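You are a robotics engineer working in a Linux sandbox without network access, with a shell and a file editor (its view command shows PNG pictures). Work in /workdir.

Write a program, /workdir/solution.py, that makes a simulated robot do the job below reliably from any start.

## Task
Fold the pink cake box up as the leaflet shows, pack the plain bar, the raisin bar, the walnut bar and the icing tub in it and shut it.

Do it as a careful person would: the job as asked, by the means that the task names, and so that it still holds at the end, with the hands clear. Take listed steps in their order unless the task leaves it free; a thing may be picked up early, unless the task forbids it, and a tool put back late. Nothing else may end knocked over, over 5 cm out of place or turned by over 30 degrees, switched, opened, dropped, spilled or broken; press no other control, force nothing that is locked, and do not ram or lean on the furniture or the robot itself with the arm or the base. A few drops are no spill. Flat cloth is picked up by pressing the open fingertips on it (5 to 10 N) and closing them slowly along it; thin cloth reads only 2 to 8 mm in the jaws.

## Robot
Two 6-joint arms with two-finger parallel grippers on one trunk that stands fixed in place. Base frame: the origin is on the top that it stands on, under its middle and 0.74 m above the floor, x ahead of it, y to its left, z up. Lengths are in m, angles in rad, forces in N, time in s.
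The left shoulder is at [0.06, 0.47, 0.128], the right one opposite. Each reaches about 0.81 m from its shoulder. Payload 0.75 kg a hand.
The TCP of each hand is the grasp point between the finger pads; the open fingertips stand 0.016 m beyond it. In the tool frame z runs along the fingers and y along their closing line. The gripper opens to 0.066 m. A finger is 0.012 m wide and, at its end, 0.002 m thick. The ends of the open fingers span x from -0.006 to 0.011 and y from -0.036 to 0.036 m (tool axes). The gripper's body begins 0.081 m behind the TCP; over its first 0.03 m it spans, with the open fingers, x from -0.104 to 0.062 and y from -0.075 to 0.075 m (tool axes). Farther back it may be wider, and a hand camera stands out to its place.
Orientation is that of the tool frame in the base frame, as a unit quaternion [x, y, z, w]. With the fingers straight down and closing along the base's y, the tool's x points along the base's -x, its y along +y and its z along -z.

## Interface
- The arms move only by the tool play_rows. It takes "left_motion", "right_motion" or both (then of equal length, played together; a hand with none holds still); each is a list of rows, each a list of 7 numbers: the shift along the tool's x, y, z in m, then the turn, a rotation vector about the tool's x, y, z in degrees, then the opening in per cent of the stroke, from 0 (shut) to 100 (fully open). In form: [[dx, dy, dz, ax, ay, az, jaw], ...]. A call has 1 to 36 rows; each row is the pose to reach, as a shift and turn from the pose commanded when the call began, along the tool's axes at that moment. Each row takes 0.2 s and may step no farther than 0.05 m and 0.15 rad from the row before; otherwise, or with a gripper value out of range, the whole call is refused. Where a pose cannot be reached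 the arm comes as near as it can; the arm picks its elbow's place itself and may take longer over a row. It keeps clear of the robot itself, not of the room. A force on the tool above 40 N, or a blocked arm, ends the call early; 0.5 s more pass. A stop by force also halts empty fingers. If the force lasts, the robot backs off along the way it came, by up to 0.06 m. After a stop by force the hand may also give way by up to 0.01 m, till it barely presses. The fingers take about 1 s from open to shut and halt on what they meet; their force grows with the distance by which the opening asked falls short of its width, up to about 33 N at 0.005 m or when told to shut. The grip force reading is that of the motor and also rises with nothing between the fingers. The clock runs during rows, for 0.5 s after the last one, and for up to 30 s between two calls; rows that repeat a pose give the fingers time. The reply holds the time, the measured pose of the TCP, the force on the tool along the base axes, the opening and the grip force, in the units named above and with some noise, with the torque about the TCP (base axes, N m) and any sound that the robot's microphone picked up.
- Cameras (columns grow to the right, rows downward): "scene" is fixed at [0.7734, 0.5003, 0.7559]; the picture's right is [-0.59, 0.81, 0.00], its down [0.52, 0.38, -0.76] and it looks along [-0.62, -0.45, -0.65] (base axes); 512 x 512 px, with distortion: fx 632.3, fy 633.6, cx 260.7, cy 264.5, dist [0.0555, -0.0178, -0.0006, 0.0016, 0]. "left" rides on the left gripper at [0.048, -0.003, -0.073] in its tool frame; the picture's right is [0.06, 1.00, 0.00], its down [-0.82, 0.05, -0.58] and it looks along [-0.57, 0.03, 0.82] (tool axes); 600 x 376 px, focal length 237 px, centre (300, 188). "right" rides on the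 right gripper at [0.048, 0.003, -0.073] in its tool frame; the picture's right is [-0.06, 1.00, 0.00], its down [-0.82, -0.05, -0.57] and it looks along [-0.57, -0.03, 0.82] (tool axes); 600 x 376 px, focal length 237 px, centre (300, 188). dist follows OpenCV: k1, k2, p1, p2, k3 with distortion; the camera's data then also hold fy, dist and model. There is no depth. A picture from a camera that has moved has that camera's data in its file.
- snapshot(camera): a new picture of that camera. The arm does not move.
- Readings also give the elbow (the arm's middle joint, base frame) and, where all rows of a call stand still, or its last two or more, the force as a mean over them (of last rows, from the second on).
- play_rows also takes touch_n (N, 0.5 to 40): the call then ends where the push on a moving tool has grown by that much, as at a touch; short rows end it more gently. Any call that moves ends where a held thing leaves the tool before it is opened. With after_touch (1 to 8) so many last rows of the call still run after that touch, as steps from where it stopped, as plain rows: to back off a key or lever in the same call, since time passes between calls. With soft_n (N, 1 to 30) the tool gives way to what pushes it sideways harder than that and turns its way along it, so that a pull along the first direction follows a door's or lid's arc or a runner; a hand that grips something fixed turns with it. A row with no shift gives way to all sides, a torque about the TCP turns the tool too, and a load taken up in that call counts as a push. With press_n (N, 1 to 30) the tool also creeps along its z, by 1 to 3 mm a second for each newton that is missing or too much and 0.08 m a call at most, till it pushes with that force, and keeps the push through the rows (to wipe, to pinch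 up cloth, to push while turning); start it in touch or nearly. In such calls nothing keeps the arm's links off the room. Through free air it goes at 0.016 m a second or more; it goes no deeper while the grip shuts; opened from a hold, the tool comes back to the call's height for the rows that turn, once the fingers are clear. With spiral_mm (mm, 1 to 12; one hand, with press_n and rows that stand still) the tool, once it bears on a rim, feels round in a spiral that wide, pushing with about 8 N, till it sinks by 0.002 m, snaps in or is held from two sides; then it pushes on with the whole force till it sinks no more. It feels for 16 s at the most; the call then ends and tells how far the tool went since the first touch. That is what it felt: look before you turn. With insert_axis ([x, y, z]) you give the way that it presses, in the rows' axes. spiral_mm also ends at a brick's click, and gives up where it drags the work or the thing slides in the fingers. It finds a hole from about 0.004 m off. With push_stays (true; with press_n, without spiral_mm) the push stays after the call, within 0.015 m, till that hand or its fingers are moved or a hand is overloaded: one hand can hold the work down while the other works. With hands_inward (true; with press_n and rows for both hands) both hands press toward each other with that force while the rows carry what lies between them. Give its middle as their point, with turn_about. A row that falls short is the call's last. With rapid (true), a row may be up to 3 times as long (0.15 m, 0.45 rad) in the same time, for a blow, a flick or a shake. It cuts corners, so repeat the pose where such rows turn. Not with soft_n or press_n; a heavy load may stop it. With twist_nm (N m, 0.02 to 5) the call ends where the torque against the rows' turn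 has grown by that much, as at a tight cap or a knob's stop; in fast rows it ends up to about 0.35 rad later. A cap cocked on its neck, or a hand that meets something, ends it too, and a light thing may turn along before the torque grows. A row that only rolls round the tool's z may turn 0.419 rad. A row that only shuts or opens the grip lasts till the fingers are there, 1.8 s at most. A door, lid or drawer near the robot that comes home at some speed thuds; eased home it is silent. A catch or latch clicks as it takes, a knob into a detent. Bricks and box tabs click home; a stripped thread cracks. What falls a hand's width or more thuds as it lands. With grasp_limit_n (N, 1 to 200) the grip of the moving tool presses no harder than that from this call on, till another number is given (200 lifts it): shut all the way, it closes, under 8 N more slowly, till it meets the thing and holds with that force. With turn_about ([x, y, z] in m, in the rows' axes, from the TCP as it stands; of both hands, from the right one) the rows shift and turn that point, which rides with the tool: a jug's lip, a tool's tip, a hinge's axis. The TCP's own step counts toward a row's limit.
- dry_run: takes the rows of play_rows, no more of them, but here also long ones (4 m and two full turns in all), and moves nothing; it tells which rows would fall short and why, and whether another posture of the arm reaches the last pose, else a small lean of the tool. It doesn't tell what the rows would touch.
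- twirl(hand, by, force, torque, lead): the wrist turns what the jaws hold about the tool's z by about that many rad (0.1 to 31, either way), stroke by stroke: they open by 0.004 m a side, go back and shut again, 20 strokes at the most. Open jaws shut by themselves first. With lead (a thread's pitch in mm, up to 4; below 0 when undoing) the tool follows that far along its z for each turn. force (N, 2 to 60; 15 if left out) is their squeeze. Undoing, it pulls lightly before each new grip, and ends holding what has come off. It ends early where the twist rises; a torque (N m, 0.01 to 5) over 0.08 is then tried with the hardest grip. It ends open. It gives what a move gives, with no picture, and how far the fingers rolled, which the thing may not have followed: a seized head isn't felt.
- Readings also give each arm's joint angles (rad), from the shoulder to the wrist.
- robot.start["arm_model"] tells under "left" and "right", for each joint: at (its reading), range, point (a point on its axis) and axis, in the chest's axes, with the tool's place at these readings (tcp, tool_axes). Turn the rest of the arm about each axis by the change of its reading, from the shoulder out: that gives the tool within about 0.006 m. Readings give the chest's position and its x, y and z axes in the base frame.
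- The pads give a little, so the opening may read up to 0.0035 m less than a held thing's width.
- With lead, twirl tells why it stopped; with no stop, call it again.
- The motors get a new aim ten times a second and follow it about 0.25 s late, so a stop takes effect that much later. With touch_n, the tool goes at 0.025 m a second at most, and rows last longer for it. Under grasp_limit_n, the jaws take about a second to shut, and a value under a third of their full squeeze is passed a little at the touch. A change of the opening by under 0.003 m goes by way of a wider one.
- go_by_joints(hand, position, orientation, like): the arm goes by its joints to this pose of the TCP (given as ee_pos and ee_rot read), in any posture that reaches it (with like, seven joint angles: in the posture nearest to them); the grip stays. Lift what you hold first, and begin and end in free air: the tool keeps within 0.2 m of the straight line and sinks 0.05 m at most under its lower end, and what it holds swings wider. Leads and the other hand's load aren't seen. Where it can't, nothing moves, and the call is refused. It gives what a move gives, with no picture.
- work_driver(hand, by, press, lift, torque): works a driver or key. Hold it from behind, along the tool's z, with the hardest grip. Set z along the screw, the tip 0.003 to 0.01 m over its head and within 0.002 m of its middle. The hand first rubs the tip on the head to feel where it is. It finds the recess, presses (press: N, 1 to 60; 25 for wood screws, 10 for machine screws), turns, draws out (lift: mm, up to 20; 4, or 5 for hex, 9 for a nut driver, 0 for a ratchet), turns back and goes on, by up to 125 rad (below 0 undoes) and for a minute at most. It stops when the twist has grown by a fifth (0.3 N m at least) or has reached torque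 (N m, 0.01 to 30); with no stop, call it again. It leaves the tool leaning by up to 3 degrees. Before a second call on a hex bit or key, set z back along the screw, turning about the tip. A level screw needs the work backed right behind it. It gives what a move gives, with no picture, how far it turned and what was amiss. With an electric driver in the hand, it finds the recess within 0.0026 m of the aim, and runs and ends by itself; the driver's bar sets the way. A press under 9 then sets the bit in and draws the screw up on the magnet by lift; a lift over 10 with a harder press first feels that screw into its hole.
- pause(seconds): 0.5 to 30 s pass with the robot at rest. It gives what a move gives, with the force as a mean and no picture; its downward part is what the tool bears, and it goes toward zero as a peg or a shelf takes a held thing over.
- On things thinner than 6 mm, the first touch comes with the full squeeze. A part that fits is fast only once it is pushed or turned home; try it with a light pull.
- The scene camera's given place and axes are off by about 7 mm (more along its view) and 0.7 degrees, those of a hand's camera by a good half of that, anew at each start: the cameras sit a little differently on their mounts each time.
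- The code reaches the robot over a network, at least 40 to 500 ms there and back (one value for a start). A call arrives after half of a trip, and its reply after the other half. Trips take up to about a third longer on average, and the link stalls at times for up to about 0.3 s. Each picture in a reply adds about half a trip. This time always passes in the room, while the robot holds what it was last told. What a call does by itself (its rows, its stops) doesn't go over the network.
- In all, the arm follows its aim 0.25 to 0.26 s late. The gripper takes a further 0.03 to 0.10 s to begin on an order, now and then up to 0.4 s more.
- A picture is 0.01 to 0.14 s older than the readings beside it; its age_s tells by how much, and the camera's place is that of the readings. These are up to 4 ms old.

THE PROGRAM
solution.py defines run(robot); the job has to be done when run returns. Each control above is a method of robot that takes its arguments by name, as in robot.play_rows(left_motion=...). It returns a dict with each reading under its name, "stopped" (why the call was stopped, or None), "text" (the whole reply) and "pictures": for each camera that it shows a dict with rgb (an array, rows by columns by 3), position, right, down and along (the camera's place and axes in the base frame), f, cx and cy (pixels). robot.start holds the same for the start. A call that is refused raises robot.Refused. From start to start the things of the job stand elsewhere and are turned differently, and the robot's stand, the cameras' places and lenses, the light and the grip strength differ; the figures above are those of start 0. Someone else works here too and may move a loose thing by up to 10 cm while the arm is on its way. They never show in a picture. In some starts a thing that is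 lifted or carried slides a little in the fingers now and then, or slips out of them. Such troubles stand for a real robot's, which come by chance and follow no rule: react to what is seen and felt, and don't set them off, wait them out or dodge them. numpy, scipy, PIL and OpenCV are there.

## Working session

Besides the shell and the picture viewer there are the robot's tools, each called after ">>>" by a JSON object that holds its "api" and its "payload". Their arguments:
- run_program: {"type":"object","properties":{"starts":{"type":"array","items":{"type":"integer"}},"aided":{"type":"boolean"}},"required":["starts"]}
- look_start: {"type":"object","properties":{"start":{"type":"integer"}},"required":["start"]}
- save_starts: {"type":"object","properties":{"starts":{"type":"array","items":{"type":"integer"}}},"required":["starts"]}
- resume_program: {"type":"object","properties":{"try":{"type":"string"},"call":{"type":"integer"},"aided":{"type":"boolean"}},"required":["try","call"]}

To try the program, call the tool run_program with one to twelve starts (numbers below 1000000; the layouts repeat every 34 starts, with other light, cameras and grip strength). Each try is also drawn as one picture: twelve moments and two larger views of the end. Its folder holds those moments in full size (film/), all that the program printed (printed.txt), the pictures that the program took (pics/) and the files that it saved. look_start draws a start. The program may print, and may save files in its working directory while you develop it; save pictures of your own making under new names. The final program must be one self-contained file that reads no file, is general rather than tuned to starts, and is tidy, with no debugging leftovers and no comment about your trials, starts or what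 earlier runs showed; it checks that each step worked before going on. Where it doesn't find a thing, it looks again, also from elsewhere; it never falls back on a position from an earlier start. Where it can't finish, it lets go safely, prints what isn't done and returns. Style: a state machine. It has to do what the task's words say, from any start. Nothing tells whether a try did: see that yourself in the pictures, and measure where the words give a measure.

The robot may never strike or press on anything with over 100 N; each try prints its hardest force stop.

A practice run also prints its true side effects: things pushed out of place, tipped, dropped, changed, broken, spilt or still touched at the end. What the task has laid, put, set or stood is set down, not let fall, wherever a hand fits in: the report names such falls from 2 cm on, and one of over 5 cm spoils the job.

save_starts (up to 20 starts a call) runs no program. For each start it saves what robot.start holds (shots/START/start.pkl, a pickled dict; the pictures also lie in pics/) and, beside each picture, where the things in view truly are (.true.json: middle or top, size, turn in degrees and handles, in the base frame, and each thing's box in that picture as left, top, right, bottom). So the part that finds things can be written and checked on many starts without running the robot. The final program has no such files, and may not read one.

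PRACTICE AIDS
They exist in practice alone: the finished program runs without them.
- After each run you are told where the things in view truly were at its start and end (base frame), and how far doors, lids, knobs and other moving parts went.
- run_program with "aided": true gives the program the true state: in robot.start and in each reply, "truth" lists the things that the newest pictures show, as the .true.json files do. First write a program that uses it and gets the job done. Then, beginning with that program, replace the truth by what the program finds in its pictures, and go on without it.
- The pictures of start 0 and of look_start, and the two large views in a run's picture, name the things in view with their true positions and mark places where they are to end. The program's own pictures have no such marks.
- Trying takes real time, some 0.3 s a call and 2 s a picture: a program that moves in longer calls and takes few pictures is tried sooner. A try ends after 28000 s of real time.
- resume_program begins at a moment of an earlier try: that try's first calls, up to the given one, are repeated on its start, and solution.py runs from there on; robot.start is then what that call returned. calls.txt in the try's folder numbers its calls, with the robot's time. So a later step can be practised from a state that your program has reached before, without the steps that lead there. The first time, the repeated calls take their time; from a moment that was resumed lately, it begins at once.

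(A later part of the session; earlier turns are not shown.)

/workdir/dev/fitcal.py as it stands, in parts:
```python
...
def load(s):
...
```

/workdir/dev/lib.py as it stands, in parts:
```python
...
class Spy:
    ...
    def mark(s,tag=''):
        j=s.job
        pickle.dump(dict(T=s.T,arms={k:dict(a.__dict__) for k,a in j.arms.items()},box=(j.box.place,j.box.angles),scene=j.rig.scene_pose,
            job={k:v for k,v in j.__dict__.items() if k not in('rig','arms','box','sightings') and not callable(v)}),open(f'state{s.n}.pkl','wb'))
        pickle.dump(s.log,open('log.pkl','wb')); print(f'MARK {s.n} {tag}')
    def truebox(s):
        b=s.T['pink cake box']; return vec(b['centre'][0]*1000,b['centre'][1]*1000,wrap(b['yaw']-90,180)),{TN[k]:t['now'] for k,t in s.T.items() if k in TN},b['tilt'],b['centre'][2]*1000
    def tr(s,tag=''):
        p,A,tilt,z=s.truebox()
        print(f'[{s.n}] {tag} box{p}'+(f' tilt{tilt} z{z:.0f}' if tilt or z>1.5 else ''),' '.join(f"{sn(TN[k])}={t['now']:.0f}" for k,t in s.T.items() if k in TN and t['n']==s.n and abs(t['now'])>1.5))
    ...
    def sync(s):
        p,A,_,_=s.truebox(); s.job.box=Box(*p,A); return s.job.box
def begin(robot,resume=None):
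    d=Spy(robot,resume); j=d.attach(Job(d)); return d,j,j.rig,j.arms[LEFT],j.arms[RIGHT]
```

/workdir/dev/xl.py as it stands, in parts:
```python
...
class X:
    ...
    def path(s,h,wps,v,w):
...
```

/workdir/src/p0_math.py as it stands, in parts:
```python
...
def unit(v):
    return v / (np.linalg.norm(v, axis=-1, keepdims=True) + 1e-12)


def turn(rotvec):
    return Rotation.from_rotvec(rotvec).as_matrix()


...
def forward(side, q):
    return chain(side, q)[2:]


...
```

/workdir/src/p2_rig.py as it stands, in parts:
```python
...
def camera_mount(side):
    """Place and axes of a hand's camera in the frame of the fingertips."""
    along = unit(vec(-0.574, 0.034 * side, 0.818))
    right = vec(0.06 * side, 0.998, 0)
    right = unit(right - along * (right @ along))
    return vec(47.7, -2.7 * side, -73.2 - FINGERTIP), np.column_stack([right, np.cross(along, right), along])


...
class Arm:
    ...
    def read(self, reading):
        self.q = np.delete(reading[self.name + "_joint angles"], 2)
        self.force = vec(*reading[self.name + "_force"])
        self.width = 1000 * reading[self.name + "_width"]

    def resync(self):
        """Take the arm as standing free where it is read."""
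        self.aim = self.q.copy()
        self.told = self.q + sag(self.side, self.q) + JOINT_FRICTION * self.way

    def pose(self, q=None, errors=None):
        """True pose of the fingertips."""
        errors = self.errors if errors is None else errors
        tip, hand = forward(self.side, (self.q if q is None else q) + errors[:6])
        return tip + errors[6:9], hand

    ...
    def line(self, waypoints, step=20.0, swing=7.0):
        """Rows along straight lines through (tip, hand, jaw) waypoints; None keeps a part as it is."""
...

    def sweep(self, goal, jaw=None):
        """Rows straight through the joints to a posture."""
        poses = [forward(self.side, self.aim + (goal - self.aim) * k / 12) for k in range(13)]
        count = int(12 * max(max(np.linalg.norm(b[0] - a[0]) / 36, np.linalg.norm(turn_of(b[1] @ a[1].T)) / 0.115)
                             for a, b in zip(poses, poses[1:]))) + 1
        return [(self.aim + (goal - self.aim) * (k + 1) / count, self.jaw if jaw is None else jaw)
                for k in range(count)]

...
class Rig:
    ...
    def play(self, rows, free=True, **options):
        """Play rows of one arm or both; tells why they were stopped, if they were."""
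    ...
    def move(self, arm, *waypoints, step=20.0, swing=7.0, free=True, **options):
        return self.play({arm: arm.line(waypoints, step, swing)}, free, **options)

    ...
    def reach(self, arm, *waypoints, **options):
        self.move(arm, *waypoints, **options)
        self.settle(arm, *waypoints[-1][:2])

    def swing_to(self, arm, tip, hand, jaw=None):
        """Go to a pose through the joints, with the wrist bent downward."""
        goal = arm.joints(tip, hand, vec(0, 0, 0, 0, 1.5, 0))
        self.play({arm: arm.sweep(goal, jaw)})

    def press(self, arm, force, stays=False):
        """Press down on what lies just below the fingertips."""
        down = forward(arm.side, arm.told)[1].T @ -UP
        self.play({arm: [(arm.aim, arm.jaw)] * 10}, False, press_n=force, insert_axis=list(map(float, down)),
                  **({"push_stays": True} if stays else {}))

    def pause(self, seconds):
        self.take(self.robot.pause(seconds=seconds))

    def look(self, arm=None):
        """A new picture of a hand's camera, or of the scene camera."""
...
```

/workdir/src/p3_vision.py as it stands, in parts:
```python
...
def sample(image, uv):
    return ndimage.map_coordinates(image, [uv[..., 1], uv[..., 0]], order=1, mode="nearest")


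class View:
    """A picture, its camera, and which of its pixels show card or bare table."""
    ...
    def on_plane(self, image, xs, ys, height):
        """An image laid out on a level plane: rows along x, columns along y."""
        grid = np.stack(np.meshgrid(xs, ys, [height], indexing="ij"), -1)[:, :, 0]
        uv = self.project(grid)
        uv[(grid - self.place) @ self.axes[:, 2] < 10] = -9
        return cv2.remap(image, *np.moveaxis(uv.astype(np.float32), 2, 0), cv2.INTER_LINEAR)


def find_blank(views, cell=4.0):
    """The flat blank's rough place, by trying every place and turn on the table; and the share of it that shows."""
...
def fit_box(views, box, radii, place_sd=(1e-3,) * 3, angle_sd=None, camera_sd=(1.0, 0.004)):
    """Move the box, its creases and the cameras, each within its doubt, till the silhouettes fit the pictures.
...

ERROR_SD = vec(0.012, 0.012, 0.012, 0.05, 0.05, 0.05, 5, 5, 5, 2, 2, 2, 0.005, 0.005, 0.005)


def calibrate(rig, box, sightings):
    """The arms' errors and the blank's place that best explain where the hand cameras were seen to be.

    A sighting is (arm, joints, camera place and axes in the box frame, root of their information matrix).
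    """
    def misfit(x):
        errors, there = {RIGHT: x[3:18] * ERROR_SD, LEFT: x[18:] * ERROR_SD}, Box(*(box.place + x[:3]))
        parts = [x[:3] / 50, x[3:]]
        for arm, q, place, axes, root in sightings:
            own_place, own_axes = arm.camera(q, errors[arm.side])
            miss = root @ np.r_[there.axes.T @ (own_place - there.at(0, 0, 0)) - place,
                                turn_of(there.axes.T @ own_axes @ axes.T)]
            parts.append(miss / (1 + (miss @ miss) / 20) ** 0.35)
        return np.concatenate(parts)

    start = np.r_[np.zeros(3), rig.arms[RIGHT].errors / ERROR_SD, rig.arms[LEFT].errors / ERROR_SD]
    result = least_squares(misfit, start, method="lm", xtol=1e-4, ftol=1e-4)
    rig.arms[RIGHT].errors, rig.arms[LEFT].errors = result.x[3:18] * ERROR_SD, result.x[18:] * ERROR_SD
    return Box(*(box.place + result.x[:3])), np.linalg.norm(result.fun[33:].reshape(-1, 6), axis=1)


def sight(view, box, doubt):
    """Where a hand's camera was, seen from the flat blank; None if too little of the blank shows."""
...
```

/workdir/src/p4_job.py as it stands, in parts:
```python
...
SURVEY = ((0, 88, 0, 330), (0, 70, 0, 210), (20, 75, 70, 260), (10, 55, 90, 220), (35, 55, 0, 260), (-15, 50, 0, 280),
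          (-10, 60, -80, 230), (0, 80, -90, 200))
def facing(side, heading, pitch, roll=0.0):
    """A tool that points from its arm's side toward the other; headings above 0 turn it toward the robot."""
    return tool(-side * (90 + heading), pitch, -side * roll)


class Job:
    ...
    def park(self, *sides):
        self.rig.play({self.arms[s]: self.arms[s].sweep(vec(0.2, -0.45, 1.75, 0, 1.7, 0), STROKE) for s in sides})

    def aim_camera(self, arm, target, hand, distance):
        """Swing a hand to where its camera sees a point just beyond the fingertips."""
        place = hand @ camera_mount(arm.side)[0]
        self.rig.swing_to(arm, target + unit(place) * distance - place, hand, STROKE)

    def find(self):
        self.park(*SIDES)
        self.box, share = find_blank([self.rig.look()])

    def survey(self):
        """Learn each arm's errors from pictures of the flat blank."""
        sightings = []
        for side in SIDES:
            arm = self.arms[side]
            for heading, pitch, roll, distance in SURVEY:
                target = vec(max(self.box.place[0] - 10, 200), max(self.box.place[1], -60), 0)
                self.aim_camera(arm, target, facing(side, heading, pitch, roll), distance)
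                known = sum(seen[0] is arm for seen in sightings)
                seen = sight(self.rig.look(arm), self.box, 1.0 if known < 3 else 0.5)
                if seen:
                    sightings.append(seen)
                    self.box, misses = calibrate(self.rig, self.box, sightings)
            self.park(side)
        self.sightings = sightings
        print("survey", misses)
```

>>> {"api": "run_program", "payload": {"starts": [18,10], "aided": true}}

```text
start 18: the program ran to its end; ended at 131 s after 74 calls; force stops 0; side effects: none; picture: runs/016_start18/film.png
truly, at the start (base frame, m): pink cake box middle [0.25, -0.026, 0.001], turned 84.0 degrees; plain bar middle [0.277, 0.312, 0.02], turned 93.0 degrees; pink cake box inside top [0.246, -0.026, 0.002], turned 84.0 degrees; raisin bar middle [0.205, 0.324, 0.02], turned 85.0 degrees; walnut bar middle [0.133, 0.312, 0.02], turned 94.0 degrees; icing tub middle [0.064, 0.317, 0.021], turned 90.0 degrees; small cutting board middle [0.172, 0.317, 0.005], turned 90.0 degrees; pink cake box right inner wall middle [0.268, 0.158, 0.001], turned to 0.0 degrees (shut 90.0, open 0.0); pink cake box right wall top middle [0.265, 0.128, 0.001], turned to 0.0 degrees (shut 90.0, open 0.0); pink cake box left inner wall middle [0.231, -0.211, 0.001], turned to 0.0 degrees (shut 90.0, open 0.0); pink cake box left front ear middle [0.325, -0.155, 0.001], turned to -0.0 degrees (shut 90.0, open 0.0); pink cake box right outer wall middle [0.262, 0.097, 0.001], turned to 0.0 degrees (shut 90.0, open 0.0); pink cake box left wall top middle [0.234, -0.181, 0.001], turned to 0.0 degrees (shut 90.0, open 0.0); pink cake box right front ear middle [0.349, 0.085, 0.001], turned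 to -0.0 degrees (shut 90.0, open 0.0); pink cake box right back ear middle [0.174, 0.102, 0.001], turned to 0.0 degrees (shut 90.0, open 0.0); pink cake box left outer wall middle [0.237, -0.15, 0.001], turned to 0.0 degrees (shut 90.0, open 0.0)
truly, at the end (base frame, m): pink cake box middle [0.25, -0.026, 0.001], turned 84.0 degrees; plain bar middle [0.277, 0.312, 0.02], turned 93.0 degrees; pink cake box inside top [0.246, -0.026, 0.002], turned 84.0 degrees; raisin bar middle [0.205, 0.324, 0.02], turned 85.0 degrees; walnut bar middle [0.133, 0.312, 0.02], turned 94.0 degrees; icing tub middle [0.064, 0.317, 0.021], turned 90.0 degrees; small cutting board middle [0.172, 0.317, 0.005], turned 90.0 degrees; pink cake box left inner wall middle [0.231, -0.211, 0.001], turned to 0.0 degrees (shut 90.0, open 0.0); pink cake box left wall top middle [0.234, -0.181, 0.001], turned to 0.0 degrees (shut 90.0, open 0.0); pink cake box left front ear middle [0.325, -0.155, 0.001], turned to -0.0 degrees (shut 90.0, open 0.0); pink cake box right inner wall middle [0.268, 0.158, 0.001], turned to 0.0 degrees (shut 90.0, open 0.0); pink cake box left outer wall middle [0.237, -0.15, 0.001], turned to 0.0 degrees (shut 90.0, open 0.0); pink cake box right wall top middle [0.265, 0.128, 0.001], turned to 0.0 degrees (shut 90.0, open 0.0); pink cake box left back ear middle [0.15, -0.137, 0.001], turned to 0.0 degrees (shut 90.0, open 0.0); pink cake box right outer wall middle [0.262, 0.097, 0.001], turned to 0.0 degrees (shut 90.0, open 0.0)
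truly, parts that move: pink cake box right inner wall turns from 90 (shut) to 0 (open) degrees: 0 at the start, 0 to 0 on the way, 0 at the end; pink cake box right wall top turns from 90 (shut) to 0 (open) degrees: 0 at the start, 0 to 0 on the way, 0 at the end; pink cake box left inner wall turns from 90 (shut) to 0 (open) degrees: 0 at the start, 0 to 0 on the way, 0 at the end; pink cake box left front ear turns from 90 (shut) to 0 (open) degrees: -0 at the start, -0 to -0 on the way, -0 at the end; pink cake box right outer wall turns from 90 (shut) to 0 (open) degrees: 0 at the start, 0 to 0 on the way, 0 at the end; pink cake box left wall top turns from 90 (shut) to 0 (open) degrees: 0 at the start, 0 to 0 on the way, 0 at the end; pink cake box right front ear turns from 90 (shut) to 0 (open) degrees: -0 at the start, -0 to -0 on the way, -0 at the end; pink cake box right back ear turns from 90 (shut) to 0 (open) degrees: 0 at the start, 0 to 0 on the way, 0 at the end
[252. -28.  -6.]
survey [1.5 0.6 1.9 1.2 1.4 1.8 0.9 1.3 2.1 0.4 1.5 0.7 2.5 1.4 1.2 0.6]
[253.7 -26.8  -5.7]
[36]  box[250. -26.  -6.] 
[ -6.4  -3.6  -9.6  48.3 -33.5  39.4  -1.3   2.7  -6.   -3.6   2.4   5.1   6.8  -0.   -1. ]
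[ -13.5   -3.9    1.8   45.   -19.3 -105.7    1.3   -2.7   -3.4   -2.4   -1.2    3.6    1.8    0.3   -0.7]
MARK 36 surveyed
left [ 0.4  1.9 -2. ] [-0.3  0.1  0.1] [ 1.1 -2.  -0.9] [-0.  -0.  -0.3] 87
left [ 1.1 -1.4  0.1] [-0.5 -0.1  0.9] [-0.4 -1.2 -1. ] [-0.1 -0.  -0.2] 22
left [-0.5  0.3 -1.7] [-0.4 -0.6  0.4] [-0.2  1.7 -0.1] [ 0.3 -0.1 -0.2] 57
right [-0.8  0.8  0.5] [-1.4  0.4 -0.7] [ 0.3  1.3 -0.5] [ 0.  -0.  -0.2] 93
right [-1.1  0.7 -0.9] [ 1.   0.3 -0.3] [ 1.   0.8 -1.3] [0.1 0.1 0.1] 37
right [-2.  -1.8 -2.1] [-0.   1.   0.1] [-1.9 -2.2  0.7] [-0.1  0.2 -0.5] 80

start 10: the program crashed; ended at 90 s after 43 calls; force stops 0; side effects: none; picture: runs/016_start10/film.png
truly, at the start (base frame, m): pink cake box middle [0.156, -0.143, 0.001], turned 97.0 degrees; plain bar middle [0.21, 0.226, 0.02], turned 71.0 degrees; pink cake box inside top [0.152, -0.144, 0.002], turned 97.0 degrees; raisin bar middle [0.148, 0.264, 0.02], turned 63.0 degrees; walnut bar middle [0.076, 0.28, 0.02], turned 72.0 degrees; icing tub middle [0.014, 0.31, 0.021], turned 68.0 degrees; pink cake box left front ear middle [0.257, -0.252, 0.001], turned to -0.0 degrees (shut 90.0, open 0.0); pink cake box left inner wall middle [0.177, -0.327, 0.001], turned to 0.0 degrees (shut 90.0, open 0.0); pink cake box left wall top middle [0.174, -0.297, 0.001], turned to 0.0 degrees (shut 90.0, open 0.0); pink cake box left outer wall middle [0.17, -0.267, 0.001], turned to 0.0 degrees (shut 90.0, open 0.0); pink cake box left back ear middle [0.082, -0.273, 0.001], turned to 0.0 degrees (shut 90.0, open 0.0); pink cake box front wall middle [0.244, -0.133, 0.001], turned to 0.0 degrees (shut 90.0, open 0.0); small cutting board middle [0.114, 0.27, 0.005], turned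 68.0 degrees
truly, at the end (base frame, m): pink cake box middle [0.156, -0.143, 0.001], turned 97.0 degrees; plain bar middle [0.21, 0.226, 0.02], turned 71.0 degrees; pink cake box inside top [0.152, -0.144, 0.002], turned 97.0 degrees; raisin bar middle [0.148, 0.264, 0.02], turned 63.0 degrees; walnut bar middle [0.076, 0.28, 0.02], turned 72.0 degrees; icing tub middle [0.014, 0.31, 0.021], turned 68.0 degrees; pink cake box right outer wall middle [0.141, -0.019, 0.001], turned to 0.0 degrees (shut 90.0, open 0.0); pink cake box front wall middle [0.244, -0.133, 0.001], turned to 0.0 degrees (shut 90.0, open 0.0); pink cake box right front ear middle [0.229, -0.013, 0.001], turned to -0.0 degrees (shut 90.0, open 0.0); pink cake box right wall top middle [0.138, 0.011, 0.001], turned to 0.0 degrees (shut 90.0, open 0.0); pink cake box right inner wall middle [0.134, 0.041, 0.001], turned to 0.0 degrees (shut 90.0, open 0.0); pink cake box back wall middle [0.067, -0.153, 0.001], turned to -0.0 degrees (shut 90.0, open 0.0); pink cake box right back ear middle [0.054, -0.034, 0.001], turned to 0.0 degrees (shut 90.0, open 0.0); pink cake box left outer wall middle [0.17, -0.267, 0.001], turned to 0.0 degrees (shut 90.0, open 0.0); pink cake box left front ear middle [0.257, -0.252, 0.001], turned to -0.0 degrees (shut 90.0, open 0.0); pink cake box left back ear middle [0.082, -0.273, 0.001], turned to 0.0 degrees (shut 90.0, open 0.0)
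truly, parts that move: pink cake box left front ear turns from 90 (shut) to 0 (open) degrees: -0 at the start, -0 to -0 on the way, -0 at the end; pink cake box left inner wall turns from 90 (shut) to 0 (open) degrees: 0 at the start, 0 to 0 on the way, 0 at the end; pink cake box left wall top turns from 90 (shut) to 0 (open) degrees: 0 at the start, 0 to 0 on the way, 0 at the end; pink cake box left outer wall turns from 90 (shut) to 0 (open) degrees: 0 at the start, 0 to 0 on the way, 0 at the end; pink cake box left back ear turns from 90 (shut) to 0 (open) degrees: 0 at the start, 0 to 0 on the way, 0 at the end; pink cake box front wall turns from 90 (shut) to 0 (open) degrees: 0 at the start, 0 to 0 on the way, 0 at the end; pink cake box back wall turns from 90 (shut) to 0 (open) degrees: -0 at the start, -0 to -0 on the way, -0 at the end; pink cake box right front ear turns from 90 (shut) to 0 (open) degrees: -0 at the start, -0 to -0 on the way, -0 at the end
[ 152. -136.    6.]
survey [0.5 0.6 0.8 1.4 0.9 0.5 0.8 1.8 0.9 1.7 1.2 1.6 1.3 1.1 0.9]
[ 159.7 -146.6    6.2]
[36]  box[ 156. -143.    7.] 
[ 13.8  -3.6  -8.3  -4.3 -35.9 110.2   1.9  -3.1  -5.6  -3.8  -0.3   4.7  -7.   -2.7  -1. ]
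[  24.1    7.5   -2.4 -118.7   -6.   -52.6   -1.9    3.1   -0.1   -3.9    1.7   -1.    -4.9    1.1   -1.1]
MARK 36 surveyed
left [ 2.2 -0.  -0.1] [ 0.6 -2.4  3. ] [ 0.1 -2.2  0. ] [ 0.  -0.1  0.7] 108
Traceback (most recent call last):
  File "solution.py", line 14, in run
    p=j.box.at(*p); rig.swing_to(a,p+UP*60,H); rig.move(a,(p,H)); e1=a.pose()[0]-p; rig.settle(a,p,H); v=rig.look(a); p0,R0=v.place,v.axes
                    ~~~~~~~~~~~~^^^^^^^^^^^^^
  File "/workdir/src/p2_rig.py", line 149, in swing_to
    goal = arm.joints(tip, hand, vec(0, 0, 0, 0, 1.5, 0))
  File "/workdir/src/p2_rig.py", line 61, in joints
    return inverse(self.side, tip - self.errors[6:9], hand, near) - self.errors[:6]
           ~~~~~~~^^^^^^^^^^^^^^^^^^^^^^^^^^^^^^^^^^^^^^^^^^^^^^^
  File "/workdir/src/p0_math.py", line 102, in inverse
    raise Failed("a pose is out of reach")
lib.Failed: a pose is out of reach
```

```bash
cd /workdir/dev; cat > t_tips.py <<'E'
from lib import *
ims=[]
for s in('016_start18','016_start10'):
  st=pickle.load(open(f'/workdir/runs/{s}/state36.pkl','rb'))
  for side,h in((1,'left'),(-1,'right')):
    fs=[f for f in sorted(glob.glob(f'/workdir/runs/{s}/0*_{h}.png'))][:8]
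    im=np.percentile([cv2.imread(f) for f in fs],80,axis=0).astype(np.uint8)
    e=st['arms'][side]['errors']; pl,ax=camera_mount(side)
    o=cv2.resize(im[110:190,180:420],None,fx=5,fy=5,interpolation=cv2.INTER_CUBIC)
    o=(255*(o/255.)**.6).astype(np.uint8)
    for ee,col in((e*0,(0,255,0)),(e,(255,0,0))):
        for sy in(1,-1):
            P=np.array([(-5,33*sy,0),(7,33*sy,0),(7,35*sy,0),(-5,35*sy,0)],float); l=(P-pl-ee[9:12])@(turn(ee[12:])@ax); uv=l[:,:2]/l[:,2:]*236.9+[300,188]
            cv2.polylines(o,[np.round(((uv-[180,110])*5+2)).astype(np.int32)],True,col,1)
    ims.append(o[:300])
cv2.imwrite('/workdir/v/a.png',np.vstack(ims))
E
python3 t_tips.py
```

```text
(no output)
```

View /workdir/v/a.png

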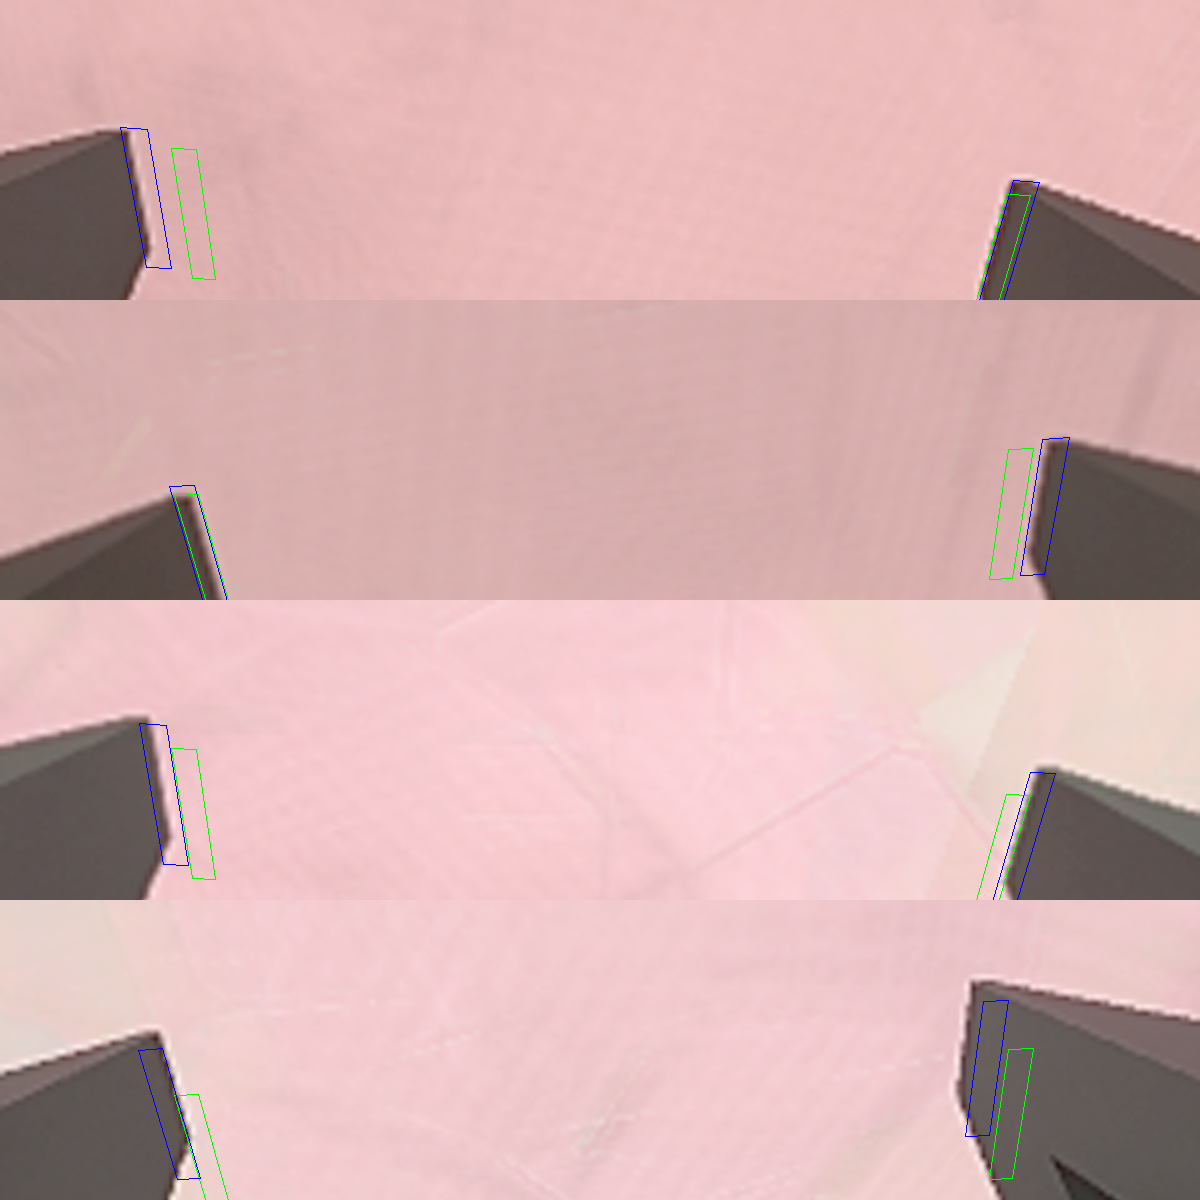

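```bash
cd /workdir/src; python3 - <<'E'
s=open('p3_vision.py').read()
s=s.replace('''def calibrate(rig, box, sightings):''','''FINGER_CORNERS = np.array([[-5.0, -33.3, 0], [-5.0, 33.3, 0]])


def corner_rays(arm, errors):
    """Where the far corners of the open fingertips lie before the hand's camera, at unit depth."""
    place, axes = camera_mount(arm.side)
    local = (FINGER_CORNERS - place - errors[9:12]) @ turn(errors[12:15]) @ axes
    return local[:, :2] / local[:, 2:]


def find_fingertips(arm, views):
    """The same corners as the pictures show them: the fingers are what stays dark in all of them."""
    light = np.percentile([view.light for view in views], 85, axis=0)
    rays = []
    for ray, inward in zip(corner_rays(arm, np.zeros(15)), (1, -1)):
        offsets = np.stack(np.meshgrid(*[np.arange(-28, 28, 0.25)] * 2), -1)
        uv = ray * views[0].focal + views[0].centre + offsets
        patch = sample(light, uv)
        dark = uv[patch < 0.45 * np.percentile(patch, 2) + 0.55 * np.percentile(patch, 90)]
        if not 0.03 < len(dark) / patch.size < 0.7:
            return None
        rays.append((dark[np.argmax(dark @ vec(0.55 * inward, -0.84))] - views[0].centre) / views[0].focal)
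    return np.array(rays)


def calibrate(rig, box, sightings, fingertips):''')
s=s.replace('''        return np.concatenate(parts)

    start''','''        for arm, rays in fingertips.items():
            miss = (corner_rays(arm, errors[arm.side]) - rays).ravel() / 0.005
            parts.append(miss / (1 + (miss @ miss) / 20) ** 0.35)
        return np.concatenate(parts)

    start''')
s=s.replace("np.linalg.norm(result.fun[33:].reshape(-1, 6), axis=1)","result.fun[33:]")
s=s.replace("0.05, 0.05, 0.05, 5, 5, 5, 2, 2, 2,","0.06, 0.05, 0.06, 5, 5, 5, 3, 3, 3,")
open('p3_vision.py','w').write(s)
s=open('p4_job.py').read()
s=s[:s.index("        sightings = []")]+'''        sightings, fingertips = [], {}
        for side in SIDES:
            arm, views = self.arms[side], []
            for heading, pitch, roll, distance in SURVEY:
                target = vec(max(self.box.place[0] - 10, 200), max(self.box.place[1], -60), 0)
                self.aim_camera(arm, target, facing(side, heading, pitch, roll), distance)
                views.append(self.rig.look(arm))
                seen = sight(views[-1], self.box, 1.0 if sum(s[0] is arm for s in sightings) < 3 else 0.5)
                if seen:
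                    sightings.append(seen)
                    self.box, _ = calibrate(self.rig, self.box, sightings, fingertips)
            rays = find_fingertips(arm, views)
            if rays is not None:
                fingertips[arm] = rays
            self.park(side)
        self.box, misses = calibrate(self.rig, self.box, sightings, fingertips)
        print("survey", np.linalg.norm(misses[:6 * len(sightings)].reshape(-1, 6), axis=1), misses[6 * len(sightings):])

'''
open('p4_job.py','w').write(s)
E
cat > ../dev/ex.py <<'E'
from lib import *
def hold(j,arm,X=0,Y=20,pitch=70,force=12,heading=0,roll=0,stays=True):
    H=j.box.axes@facing(arm.side,heading,pitch,roll); p=j.box.at(X,Y*arm.side,6)
    j.rig.swing_to(arm,p+UP*110,H); j.rig.reach(arm,(p,H)); j.rig.press(arm,force,stays)
def unhold(j,arm,up=100):
    arm.resync(); p,H=arm.pose(); j.rig.move(arm,(p+UP*25,H),step=8); j.rig.move(arm,(p+UP*up,H))
def gauge(d,j):
    off=j.box.place-d.truebox()[0]; c=j.box.at(0,0,0); Q=rz(np.radians(-off[2]*0))
    for a in j.arms.values(): a.errors[6:8]-=off[:2]
    d.sync()
def drag(d,j,goal,arm=None):
    arm=arm or j.arms[RIGHT]; hold(j,arm,0,0,80,8,stays=False); d.st(arm,'pressed')
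    p,H=arm.pose(arm.aim); g=Box(*goal); Q=g.axes@j.box.axes.T; p2=g.at(0,0,0)+Q@(p-j.box.at(0,0,0))
    down=forward(arm.side,arm.told)[1].T@-UP
    j.rig.move(arm,(p2,Q@H),step=6,swing=2,free=False,press_n=8,insert_axis=list(map(float,down))); unhold(j,arm); d.tr('dragged'); d.sync()
E
cat > ../solution.py <<'E'
import sys; sys.path.insert(0,'/workdir/dev')
from ex import *
def run(robot):
    d,j,rig,L,R=begin(robot)
    j.find(); j.survey(); print(j.box.place); d.tr()
    for a in(L,R): print(a.errors*([1000]*6+[1]*6+[1000]*3))
    gauge(d,j); d.mark('surveyed')
    drag(d,j,(250,-60,0)); j.park(RIGHT); rig.look(); d.mark('dragged')
E
```

```text
(no output)
```

>>> {"api": "run_program", "payload": {"starts": [18,27], "aided": true}}

```text
start 18: the program ran to its end; ended at 98 s after 47 calls; force stops 0; side effects: none; picture: runs/017_start18/film.png
truly, at the start (base frame, m): pink cake box middle [0.25, -0.026, 0.001], turned 84.0 degrees; plain bar middle [0.277, 0.312, 0.02], turned 93.0 degrees; pink cake box inside top [0.246, -0.026, 0.002], turned 84.0 degrees; raisin bar middle [0.205, 0.324, 0.02], turned 85.0 degrees; walnut bar middle [0.133, 0.312, 0.02], turned 94.0 degrees; icing tub middle [0.064, 0.317, 0.021], turned 90.0 degrees; small cutting board middle [0.172, 0.317, 0.005], turned 90.0 degrees; pink cake box right inner wall middle [0.268, 0.158, 0.001], turned to 0.0 degrees (shut 90.0, open 0.0); pink cake box right wall top middle [0.265, 0.128, 0.001], turned to 0.0 degrees (shut 90.0, open 0.0); pink cake box left inner wall middle [0.231, -0.211, 0.001], turned to 0.0 degrees (shut 90.0, open 0.0); pink cake box left front ear middle [0.325, -0.155, 0.001], turned to -0.0 degrees (shut 90.0, open 0.0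); pink cake box right outer wall middle [0.262, 0.097, 0.001], turned to 0.0 degrees (shut 90.0, open 0.0); pink cake box left wall top middle [0.234, -0.181, 0.001], turned to 0.0 degrees (shut 90.0, open 0.0); pink cake box right front ear middle [0.349, 0.085, 0.001], turned to -0.0 degrees (shut 90.0, open 0.0); pink cake box right back ear middle [0.174, 0.102, 0.001], turned to 0.0 degrees (shut 90.0, open 0.0); pink cake box left outer wall middle [0.237, -0.15, 0.001], turned to 0.0 degrees (shut 90.0, open 0.0)
truly, at the end (base frame, m): pink cake box middle [0.249, -0.055, 0.001], turned 84.0 degrees; plain bar middle [0.277, 0.312, 0.02], turned 93.0 degrees; pink cake box inside top [0.245, -0.054, 0.002], turned 84.0 degrees; raisin bar middle [0.205, 0.324, 0.02], turned 85.0 degrees; walnut bar middle [0.133, 0.312, 0.02], turned 94.0 degrees; icing tub middle [0.064, 0.317, 0.021], turned 90.0 degrees; small cutting board middle [0.172, 0.317, 0.005], turned 90.0 degrees; pink cake box left inner wall middle [0.23, -0.239, 0.001], turned to -0.0 degrees (shut 90.0, open 0.0); pink cake box left wall top middle [0.233, -0.209, 0.001], turned to -0.0 degrees (shut 90.0, open 0.0); pink cake box left front ear middle [0.324, -0.183, 0.001], turned to 0.0 degrees (shut 90.0, open 0.0); pink cake box left outer wall middle [0.236, -0.179, 0.001], turned to 0.0 degrees (shut 90.0, open 0.0); pink cake box right inner wall middle [0.268, 0.13, 0.001], turned to 0.0 degrees (shut 90.0, open 0.0); pink cake box left back ear middle [0.149, -0.166, 0.001], turned to 0.0 degrees (shut 90.0, open 0.0); pink cake box right wall top middle [0.265, 0.1, 0.001], turned to 0.0 degrees (shut 90.0, open 0.0)
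truly, parts that move: pink cake box right inner wall turns from 90 (shut) to 0 (open) degrees: 0 at the start, 0 to 0 on the way, 0 at the end; pink cake box right wall top turns from 90 (shut) to 0 (open) degrees: 0 at the start, 0 to 0 on the way, 0 at the end; pink cake box left inner wall turns from 90 (shut) to 0 (open) degrees: 0 at the start, 0 to 0 on the way, -0 at the end; pink cake box left front ear turns from 90 (shut) to 0 (open) degrees: -0 at the start, -0 to -0 on the way, 0 at the end; pink cake box right outer wall turns from 90 (shut) to 0 (open) degrees: 0 at the start, 0 to 0 on the way, 0 at the end; pink cake box left wall top turns from 90 (shut) to 0 (open) degrees: 0 at the start, 0 to 0 on the way, -0 at the end; pink cake box right front ear turns from 90 (shut) to 0 (open) degrees: -0 at the start, -0 to -0 on the way, 0 at the end; pink cake box right back ear turns from 90 (shut) to 0 (open) degrees: 0 at the start, 0 to 0 on the way, 0 at the end
survey [1.6 0.9 2.1 1.2 1.  2.2 1.1 1.4 1.8 1.  1.7 0.9 2.6 1.3 1.  1. ] [ 2.   5.  -0.9  5.6  1.5  5.4 -1.5  5.5]
[254.2 -26.8  -5.7]
[36]  box[250. -26.  -6.] 
[ -7.2  -2.9 -11.3  48.1 -32.3  39.2  -1.3   2.8  -6.2  -3.9   2.6   5.    6.7   0.3  -0.6]
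[ -14.5   -3.8    0.9   46.   -17.9 -107.4    1.3   -2.8   -4.    -2.9   -1.6    3.2    2.2    0.6   -0.5]
MARK 36 surveyed
[42] pressed r tip[0.3 5.9 1.8] F[ 0.8 -0.2 11.7] w66
[45] dragged box[249. -55.  -6.] 
MARK 47 dragged

start 27: the program ran to its end; ended at 122 s after 47 calls; force stops 0; side effects: none; picture: runs/017_start27/film.png
truly, at the start (base frame, m): pink cake box middle [0.207, -0.075, 0.001], turned 129.0 degrees; plain bar middle [0.206, 0.252, 0.02], turned 84.0 degrees; pink cake box inside top [0.204, -0.077, 0.002], turned 129.0 degrees; raisin bar middle [0.137, 0.275, 0.02], turned 76.0 degrees; walnut bar middle [0.064, 0.274, 0.02], turned 85.0 degrees; icing tub middle [-0.004, 0.29, 0.021], turned 81.0 degrees; pink cake box left inner wall middle [0.323, -0.22, 0.001], turned to 0.0 degrees (shut 90.0, open 0.0); pink cake box left wall top middle [0.304, -0.196, 0.001], turned to 0.0 degrees (shut 90.0, open 0.0); pink cake box left back ear middle [0.213, -0.224, 0.001], turned to 0.0 degrees (shut 90.0, open 0.0); small cutting board middle [0.103, 0.273, 0.005], turned 81.0 degrees; pink cake box left outer wall middle [0.285, -0.172, 0.001], turned to 0.0 degrees (shut 90.0, open 0.0); pink cake box left lid wing middle [0.134, -0.272, 0.001], turned to 0.0 degrees (shut 90.0, open 0.0); pink cake box left front ear middle [0.351, -0.114, 0.001], turned to -0.0 degrees (shut 90.0, open 0.0); pink cake box right front ear middle [0.201, 0.074, 0.001], turned to -0.0 degrees (shut 90.0, open 0.0)
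truly, at the end (base frame, m): pink cake box middle [0.23, -0.044, 0.001], turned 126.0 degrees; plain bar middle [0.206, 0.252, 0.02], turned 84.0 degrees; pink cake box inside top [0.227, -0.046, 0.002], turned 126.0 degrees; raisin bar middle [0.137, 0.275, 0.02], turned 76.0 degrees; walnut bar middle [0.064, 0.274, 0.02], turned 85.0 degrees; icing tub middle [-0.004, 0.29, 0.021], turned 81.0 degrees; pink cake box left inner wall middle [0.338, -0.195, 0.001], turned to 0.0 degrees (shut 90.0, open 0.0); small cutting board middle [0.103, 0.273, 0.005], turned 81.0 degrees; pink cake box left lid wing middle [0.147, -0.237, 0.001], turned to 0.0 degrees (shut 90.0, open 0.0); pink cake box left back ear middle [0.229, -0.193, 0.001], turned to 0.0 degrees (shut 90.0, open 0.0); pink cake box left wall top middle [0.321, -0.17, 0.001], turned to 0.0 degrees (shut 90.0, open 0.0); pink cake box left outer wall middle [0.303, -0.145, 0.001], turned to 0.0 degrees (shut 90.0, open 0.0); pink cake box right front ear middle [0.231, 0.105, 0.001], turned to 0.0 degrees (shut 90.0, open 0.0)
truly, parts that move: pink cake box left inner wall turns from 90 (shut) to 0 (open) degrees: 0 at the start, 0 to 0 on the way, 0 at the end; pink cake box left wall top turns from 90 (shut) to 0 (open) degrees: 0 at the start, 0 to 0 on the way, 0 at the end; pink cake box left back ear turns from 90 (shut) to 0 (open) degrees: 0 at the start, 0 to 0 on the way, 0 at the end; pink cake box left outer wall turns from 90 (shut) to 0 (open) degrees: 0 at the start, 0 to 0 on the way, 0 at the end; pink cake box left lid wing turns from 90 (shut) to 0 (open) degrees: 0 at the start, 0 to 0 on the way, 0 at the end; pink cake box left front ear turns from 90 (shut) to 0 (open) degrees: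 -0 at the start, -0 to -0 on the way, 0 at the end; pink cake box right front ear turns from 90 (shut) to 0 (open) degrees: -0 at the start, -0 to -0 on the way, 0 at the end; pink cake box lid turns from 90 (shut) to 0 (open) degrees: 0 at the start, 0 to 0 on the way, 0 at the end
survey [1.5 0.9 1.  1.2 1.  1.5 0.9 0.6 1.4 0.8 2.3 0.8 0.7 2.1 0.8 1.1] [ 1.2  5.3 -1.   5.4  1.1  5.4 -1.6  5.4]
[207.7 -73.9  38.9]
[36]  box[207. -75.  39.] 
[-11.6  -4.8  -2.6  23.6  25.6   9.7   2.3   1.6  -4.3  -2.2  -1.3   1.    0.1   0.5   0.1]
[  0.7   2.6  -5.2  17.7 -26.5  42.6  -2.3  -1.6  -1.9   1.1  -0.9  -4.2   1.7  -6.4   0.5]
MARK 36 surveyed
[42] pressed r tip[3.7 0.9 2.8] F[-0.7 -1.4 10.6] w66
[45] dragged box[230. -44.  36.] 
MARK 47 dragged
```

```bash
cd /workdir/src; sed -i 's/\[\[-5.0, -33.3, 0\], \[-5.0, 33.3, 0\]\]/[[7.0, -33.3, 0], [7.0, 33.3, 0]]/' p3_vision.py
cd ../dev; cat > t_edge.py <<'E'
from lib import *
ims=[]
for i in range(34):
    d=pickle.load(open(f'/workdir/shots/{i}/start.pkl','rb'))
    b=[x for x in json.load(open(f'/workdir/shots/{i}/pics/000_scene.true.json'))['things'] if x['name']=='pink cake box'][0]
    v=View(d['pictures']['scene']); box=Box(b['centre'][0]*1000,b['centre'][1]*1000,b['yaw']-90)
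    b0,_=find_blank([v]); v.place=v.place+np.r_[(box.place-b0.place)[:2],0]
    fit_box([v],box,(8,5,3,3),camera_sd=(7,.012))
    xs,ys=np.arange(-300,500,2.),np.arange(-450,450,2.)
    t=v.on_plane(v.table,xs,ys,0)>.5
    t=cv2.morphologyEx(t.astype(np.uint8),cv2.MORPH_OPEN,np.ones((5,5)))
    pts=np.array([(ys[k],xs[np.nonzero(t[:,k])[0].max()]) for k in range(len(ys)) if t[:,k].any()])
    best=max(((np.sum(abs(pts[:,1]-a-np.tan(np.radians(s))*(pts[:,0]+95))<3),a,s) for a in np.arange(280,480,1.) for s in np.arange(-15,15,.5)))
    print(i,[float(x) for x in best],end=' | ' if i%4<3 else '\n')
    im=cv2.resize(v.on_plane(np.ascontiguousarray(v.rgb[...,::-1]),xs,ys,0),None,fx=.55,fy=.55,interpolation=cv2.INTER_AREA); ims.append(im)
cv2.imwrite('/workdir/v/a.png',np.vstack([np.hstack(ims[k:k+5]) for k in(0,10,20,29)]))
E
python3 t_edge.py
```

```text
0 [352.0, 366.0, -0.5] | 1 [366.0, 372.0, 0.0] | 2 [302.0, 361.0, -0.5] | 3 [318.0, 354.0, 0.0]
4 [335.0, 314.0, 0.5] | 5 [369.0, 354.0, 0.0] | 6 [433.0, 352.0, 0.0] | 7 [315.0, 350.0, 0.0]
8 [435.0, 318.0, 0.0] | 9 [328.0, 364.0, 0.0] | 10 [416.0, 317.0, -0.5] | 11 [368.0, 352.0, 0.0]
12 [389.0, 306.0, 0.0] | 13 [333.0, 354.0, -0.5] | 14 [358.0, 354.0, 0.0] | 15 [323.0, 314.0, 0.0]
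16 [356.0, 360.0, 0.5] | 17 [334.0, 351.0, -0.5] | 18 [294.0, 365.0, 0.5] | 19 [361.0, 310.0, 0.0]
20 [355.0, 364.0, 0.0] | 21 [308.0, 360.0, 0.5] | 22 [374.0, 363.0, -0.5] | 23 [218.0, 354.0, 0.0]
24 [251.0, 312.0, 0.0] | 25 [321.0, 358.0, 0.0] | 26 [315.0, 363.0, 0.5] | 27 [316.0, 368.0, -1.0]
28 [422.0, 360.0, 0.0] | 29 [337.0, 352.0, 0.0] | 30 [243.0, 361.0, -0.5] | 31 [371.0, 360.0, 0.0]
32 [325.0, 325.0, -0.5] | 33 [300.0, 360.0, 0.5] | 
```

View /workdir/v/a.png

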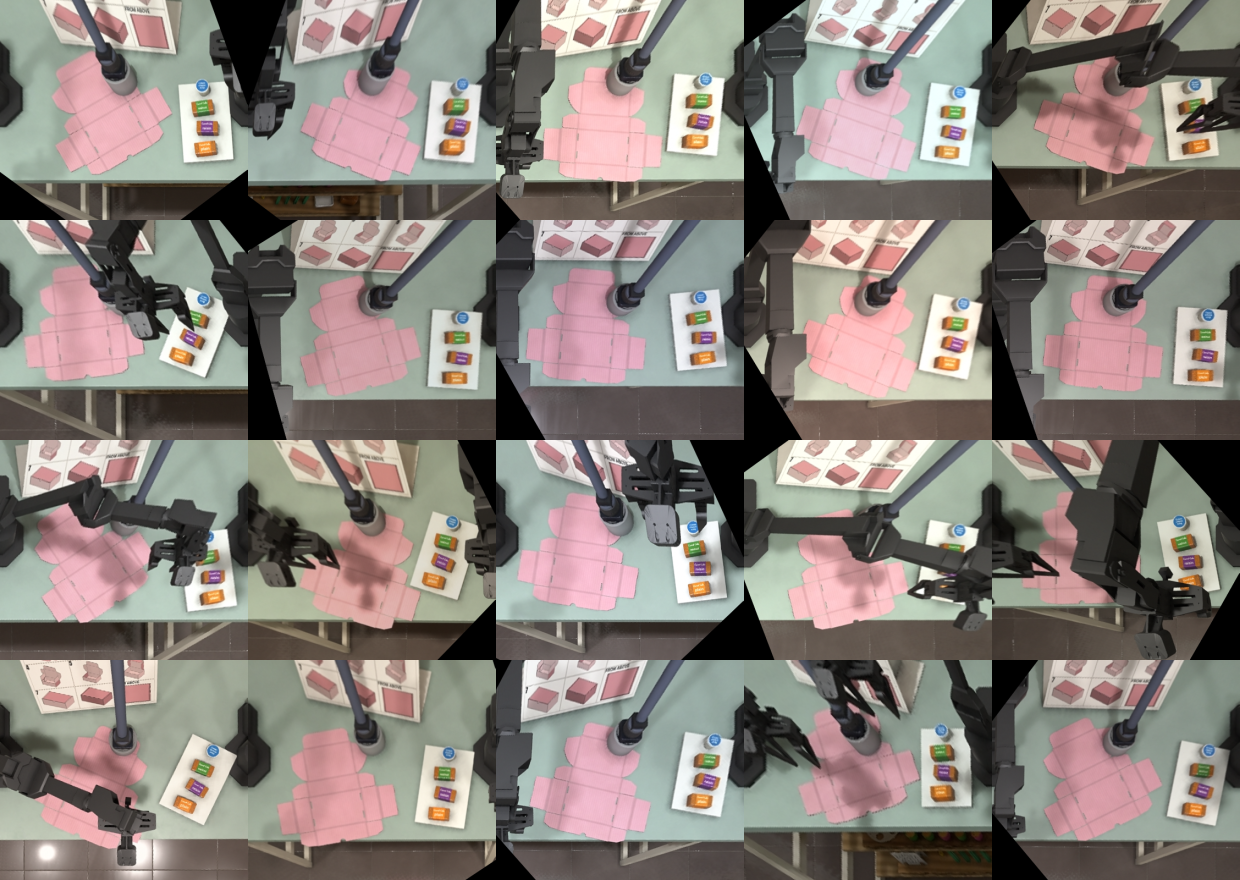

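```bash
cd /workdir
cd src; python3 - <<'E'
s=open('p2_rig.py').read()
a=s.index("    def press(self"); b=s.index("    def pause")
s=s[:a]+'''    def press(self, rows, force, stays=False):
        """Play rows while pressing down on what lies just below the fingertips."""
        down = unit(sum(forward(arm.side, arm.told)[1].T @ -UP for arm in rows))
        return self.play(rows, False, press_n=force, insert_axis=list(map(float, down)),
                         **({"push_stays": True} if stays else {}))

'''+s[b:]
s=s.replace('''    def sweep(self, goal''','''    def still(self, count):
        return [(self.aim, self.jaw)] * count

    def sweep(self, goal''')
open('p2_rig.py','w').write(s)
E
cat > ../dev/ex.py <<'E'
from lib import *
def hold(j,arm,X=0,Y=20,pitch=55,force=12,heading=0,roll=0,stays=True,jaw=0):
    H=j.box.axes@facing(arm.side,heading,pitch,roll); p=j.box.at(X,Y*arm.side,8)
    j.rig.swing_to(arm,p+UP*110,H,jaw); j.rig.reach(arm,(p,H)); j.rig.press({arm:arm.still(10)},force,stays)
def unhold(j,*arms,up=100):
    for a in arms: a.resync()
    j.rig.play({a:a.line([(a.pose()[0]+UP*25,)],8) for a in arms}); j.rig.play({a:a.line([(a.pose()[0]+UP*(up-20),)]) for a in arms})
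def gauge(d,j):
    off=j.box.place-d.truebox()[0]
    for a in j.arms.values(): a.errors[6:8]-=off[:2]
    d.sync()
def drag(d,j,goal):
    rig=j.rig; A=list(j.arms.values()); H={a:facing(a.side,0,70,0) for a in A}
    for a in A:
        p=j.box.at(0,122*a.side,7); rig.swing_to(a,p+UP*80,H[a],0); rig.reach(a,(p,H[a]))
    rig.press({a:a.still(8) for a in A},5)
    diff=vec(*goal)-j.box.place; n=int(max(np.hypot(*diff[:2])/6,abs(diff[2])/2))+2
    rows={a:a.line([(Box(*(j.box.place+diff*(k+1)/n)).at(0,122*a.side,7),) for k in range(n)],50)+[] for a in A}
    rig.press(rows,5); unhold(j,*A); d.tr('dragged'); d.sync()
def lowfinger(H,jaw):
    y=H[:,1]*np.sign(-H[2,1]); return y*jaw/2
E
cat > ../solution.py <<'E'
import sys; sys.path.insert(0,'/workdir/dev')
from ex import *
def run(robot):
    d,j,rig,L,R=begin(robot,('017_start18',36))
    drag(d,j,(285,-95,0)); j.park(RIGHT,LEFT); rig.look(); d.mark('dragged')
    hold(j,L,-15,50,50); d.st(L,'hold'); d.mark('held')
    b=j.box; H=b.axes@facing(RIGHT,50,45,0)
    rig.swing_to(R,b.at(135,-45,80),H,0); rig.look(R); rig.reach(R,(b.at(135,-45,-25),H),(b.at(108,-45,-20),H)); d.tr('under'); d.st(R)
    for a,r,p in((20,47,45),(50,42,45),(90,42,45),(110,42,50),(125,42,55),(135,42,60),(145,42,65),(155,42,65),(165,42,65)):
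        H=b.axes@facing(RIGHT,50,p,0); n=vec(sin(a),0,-cos(a))
        st=rig.move(R,(b.at(*(vec(61+r*cos(a),-45,1+r*sin(a))+n*5)),H),step=6,free=False); d.tr(a); d.st(R)
        if st or np.linalg.norm(R.force)>22: break
    rig.look(); d.mark('over')
    R.resync(); rig.move(R,(b.at(100,-45,90),H),step=8); d.tr('rest'); rig.pause(10); d.tr('rest10')
E
```

```text
(no output)
```

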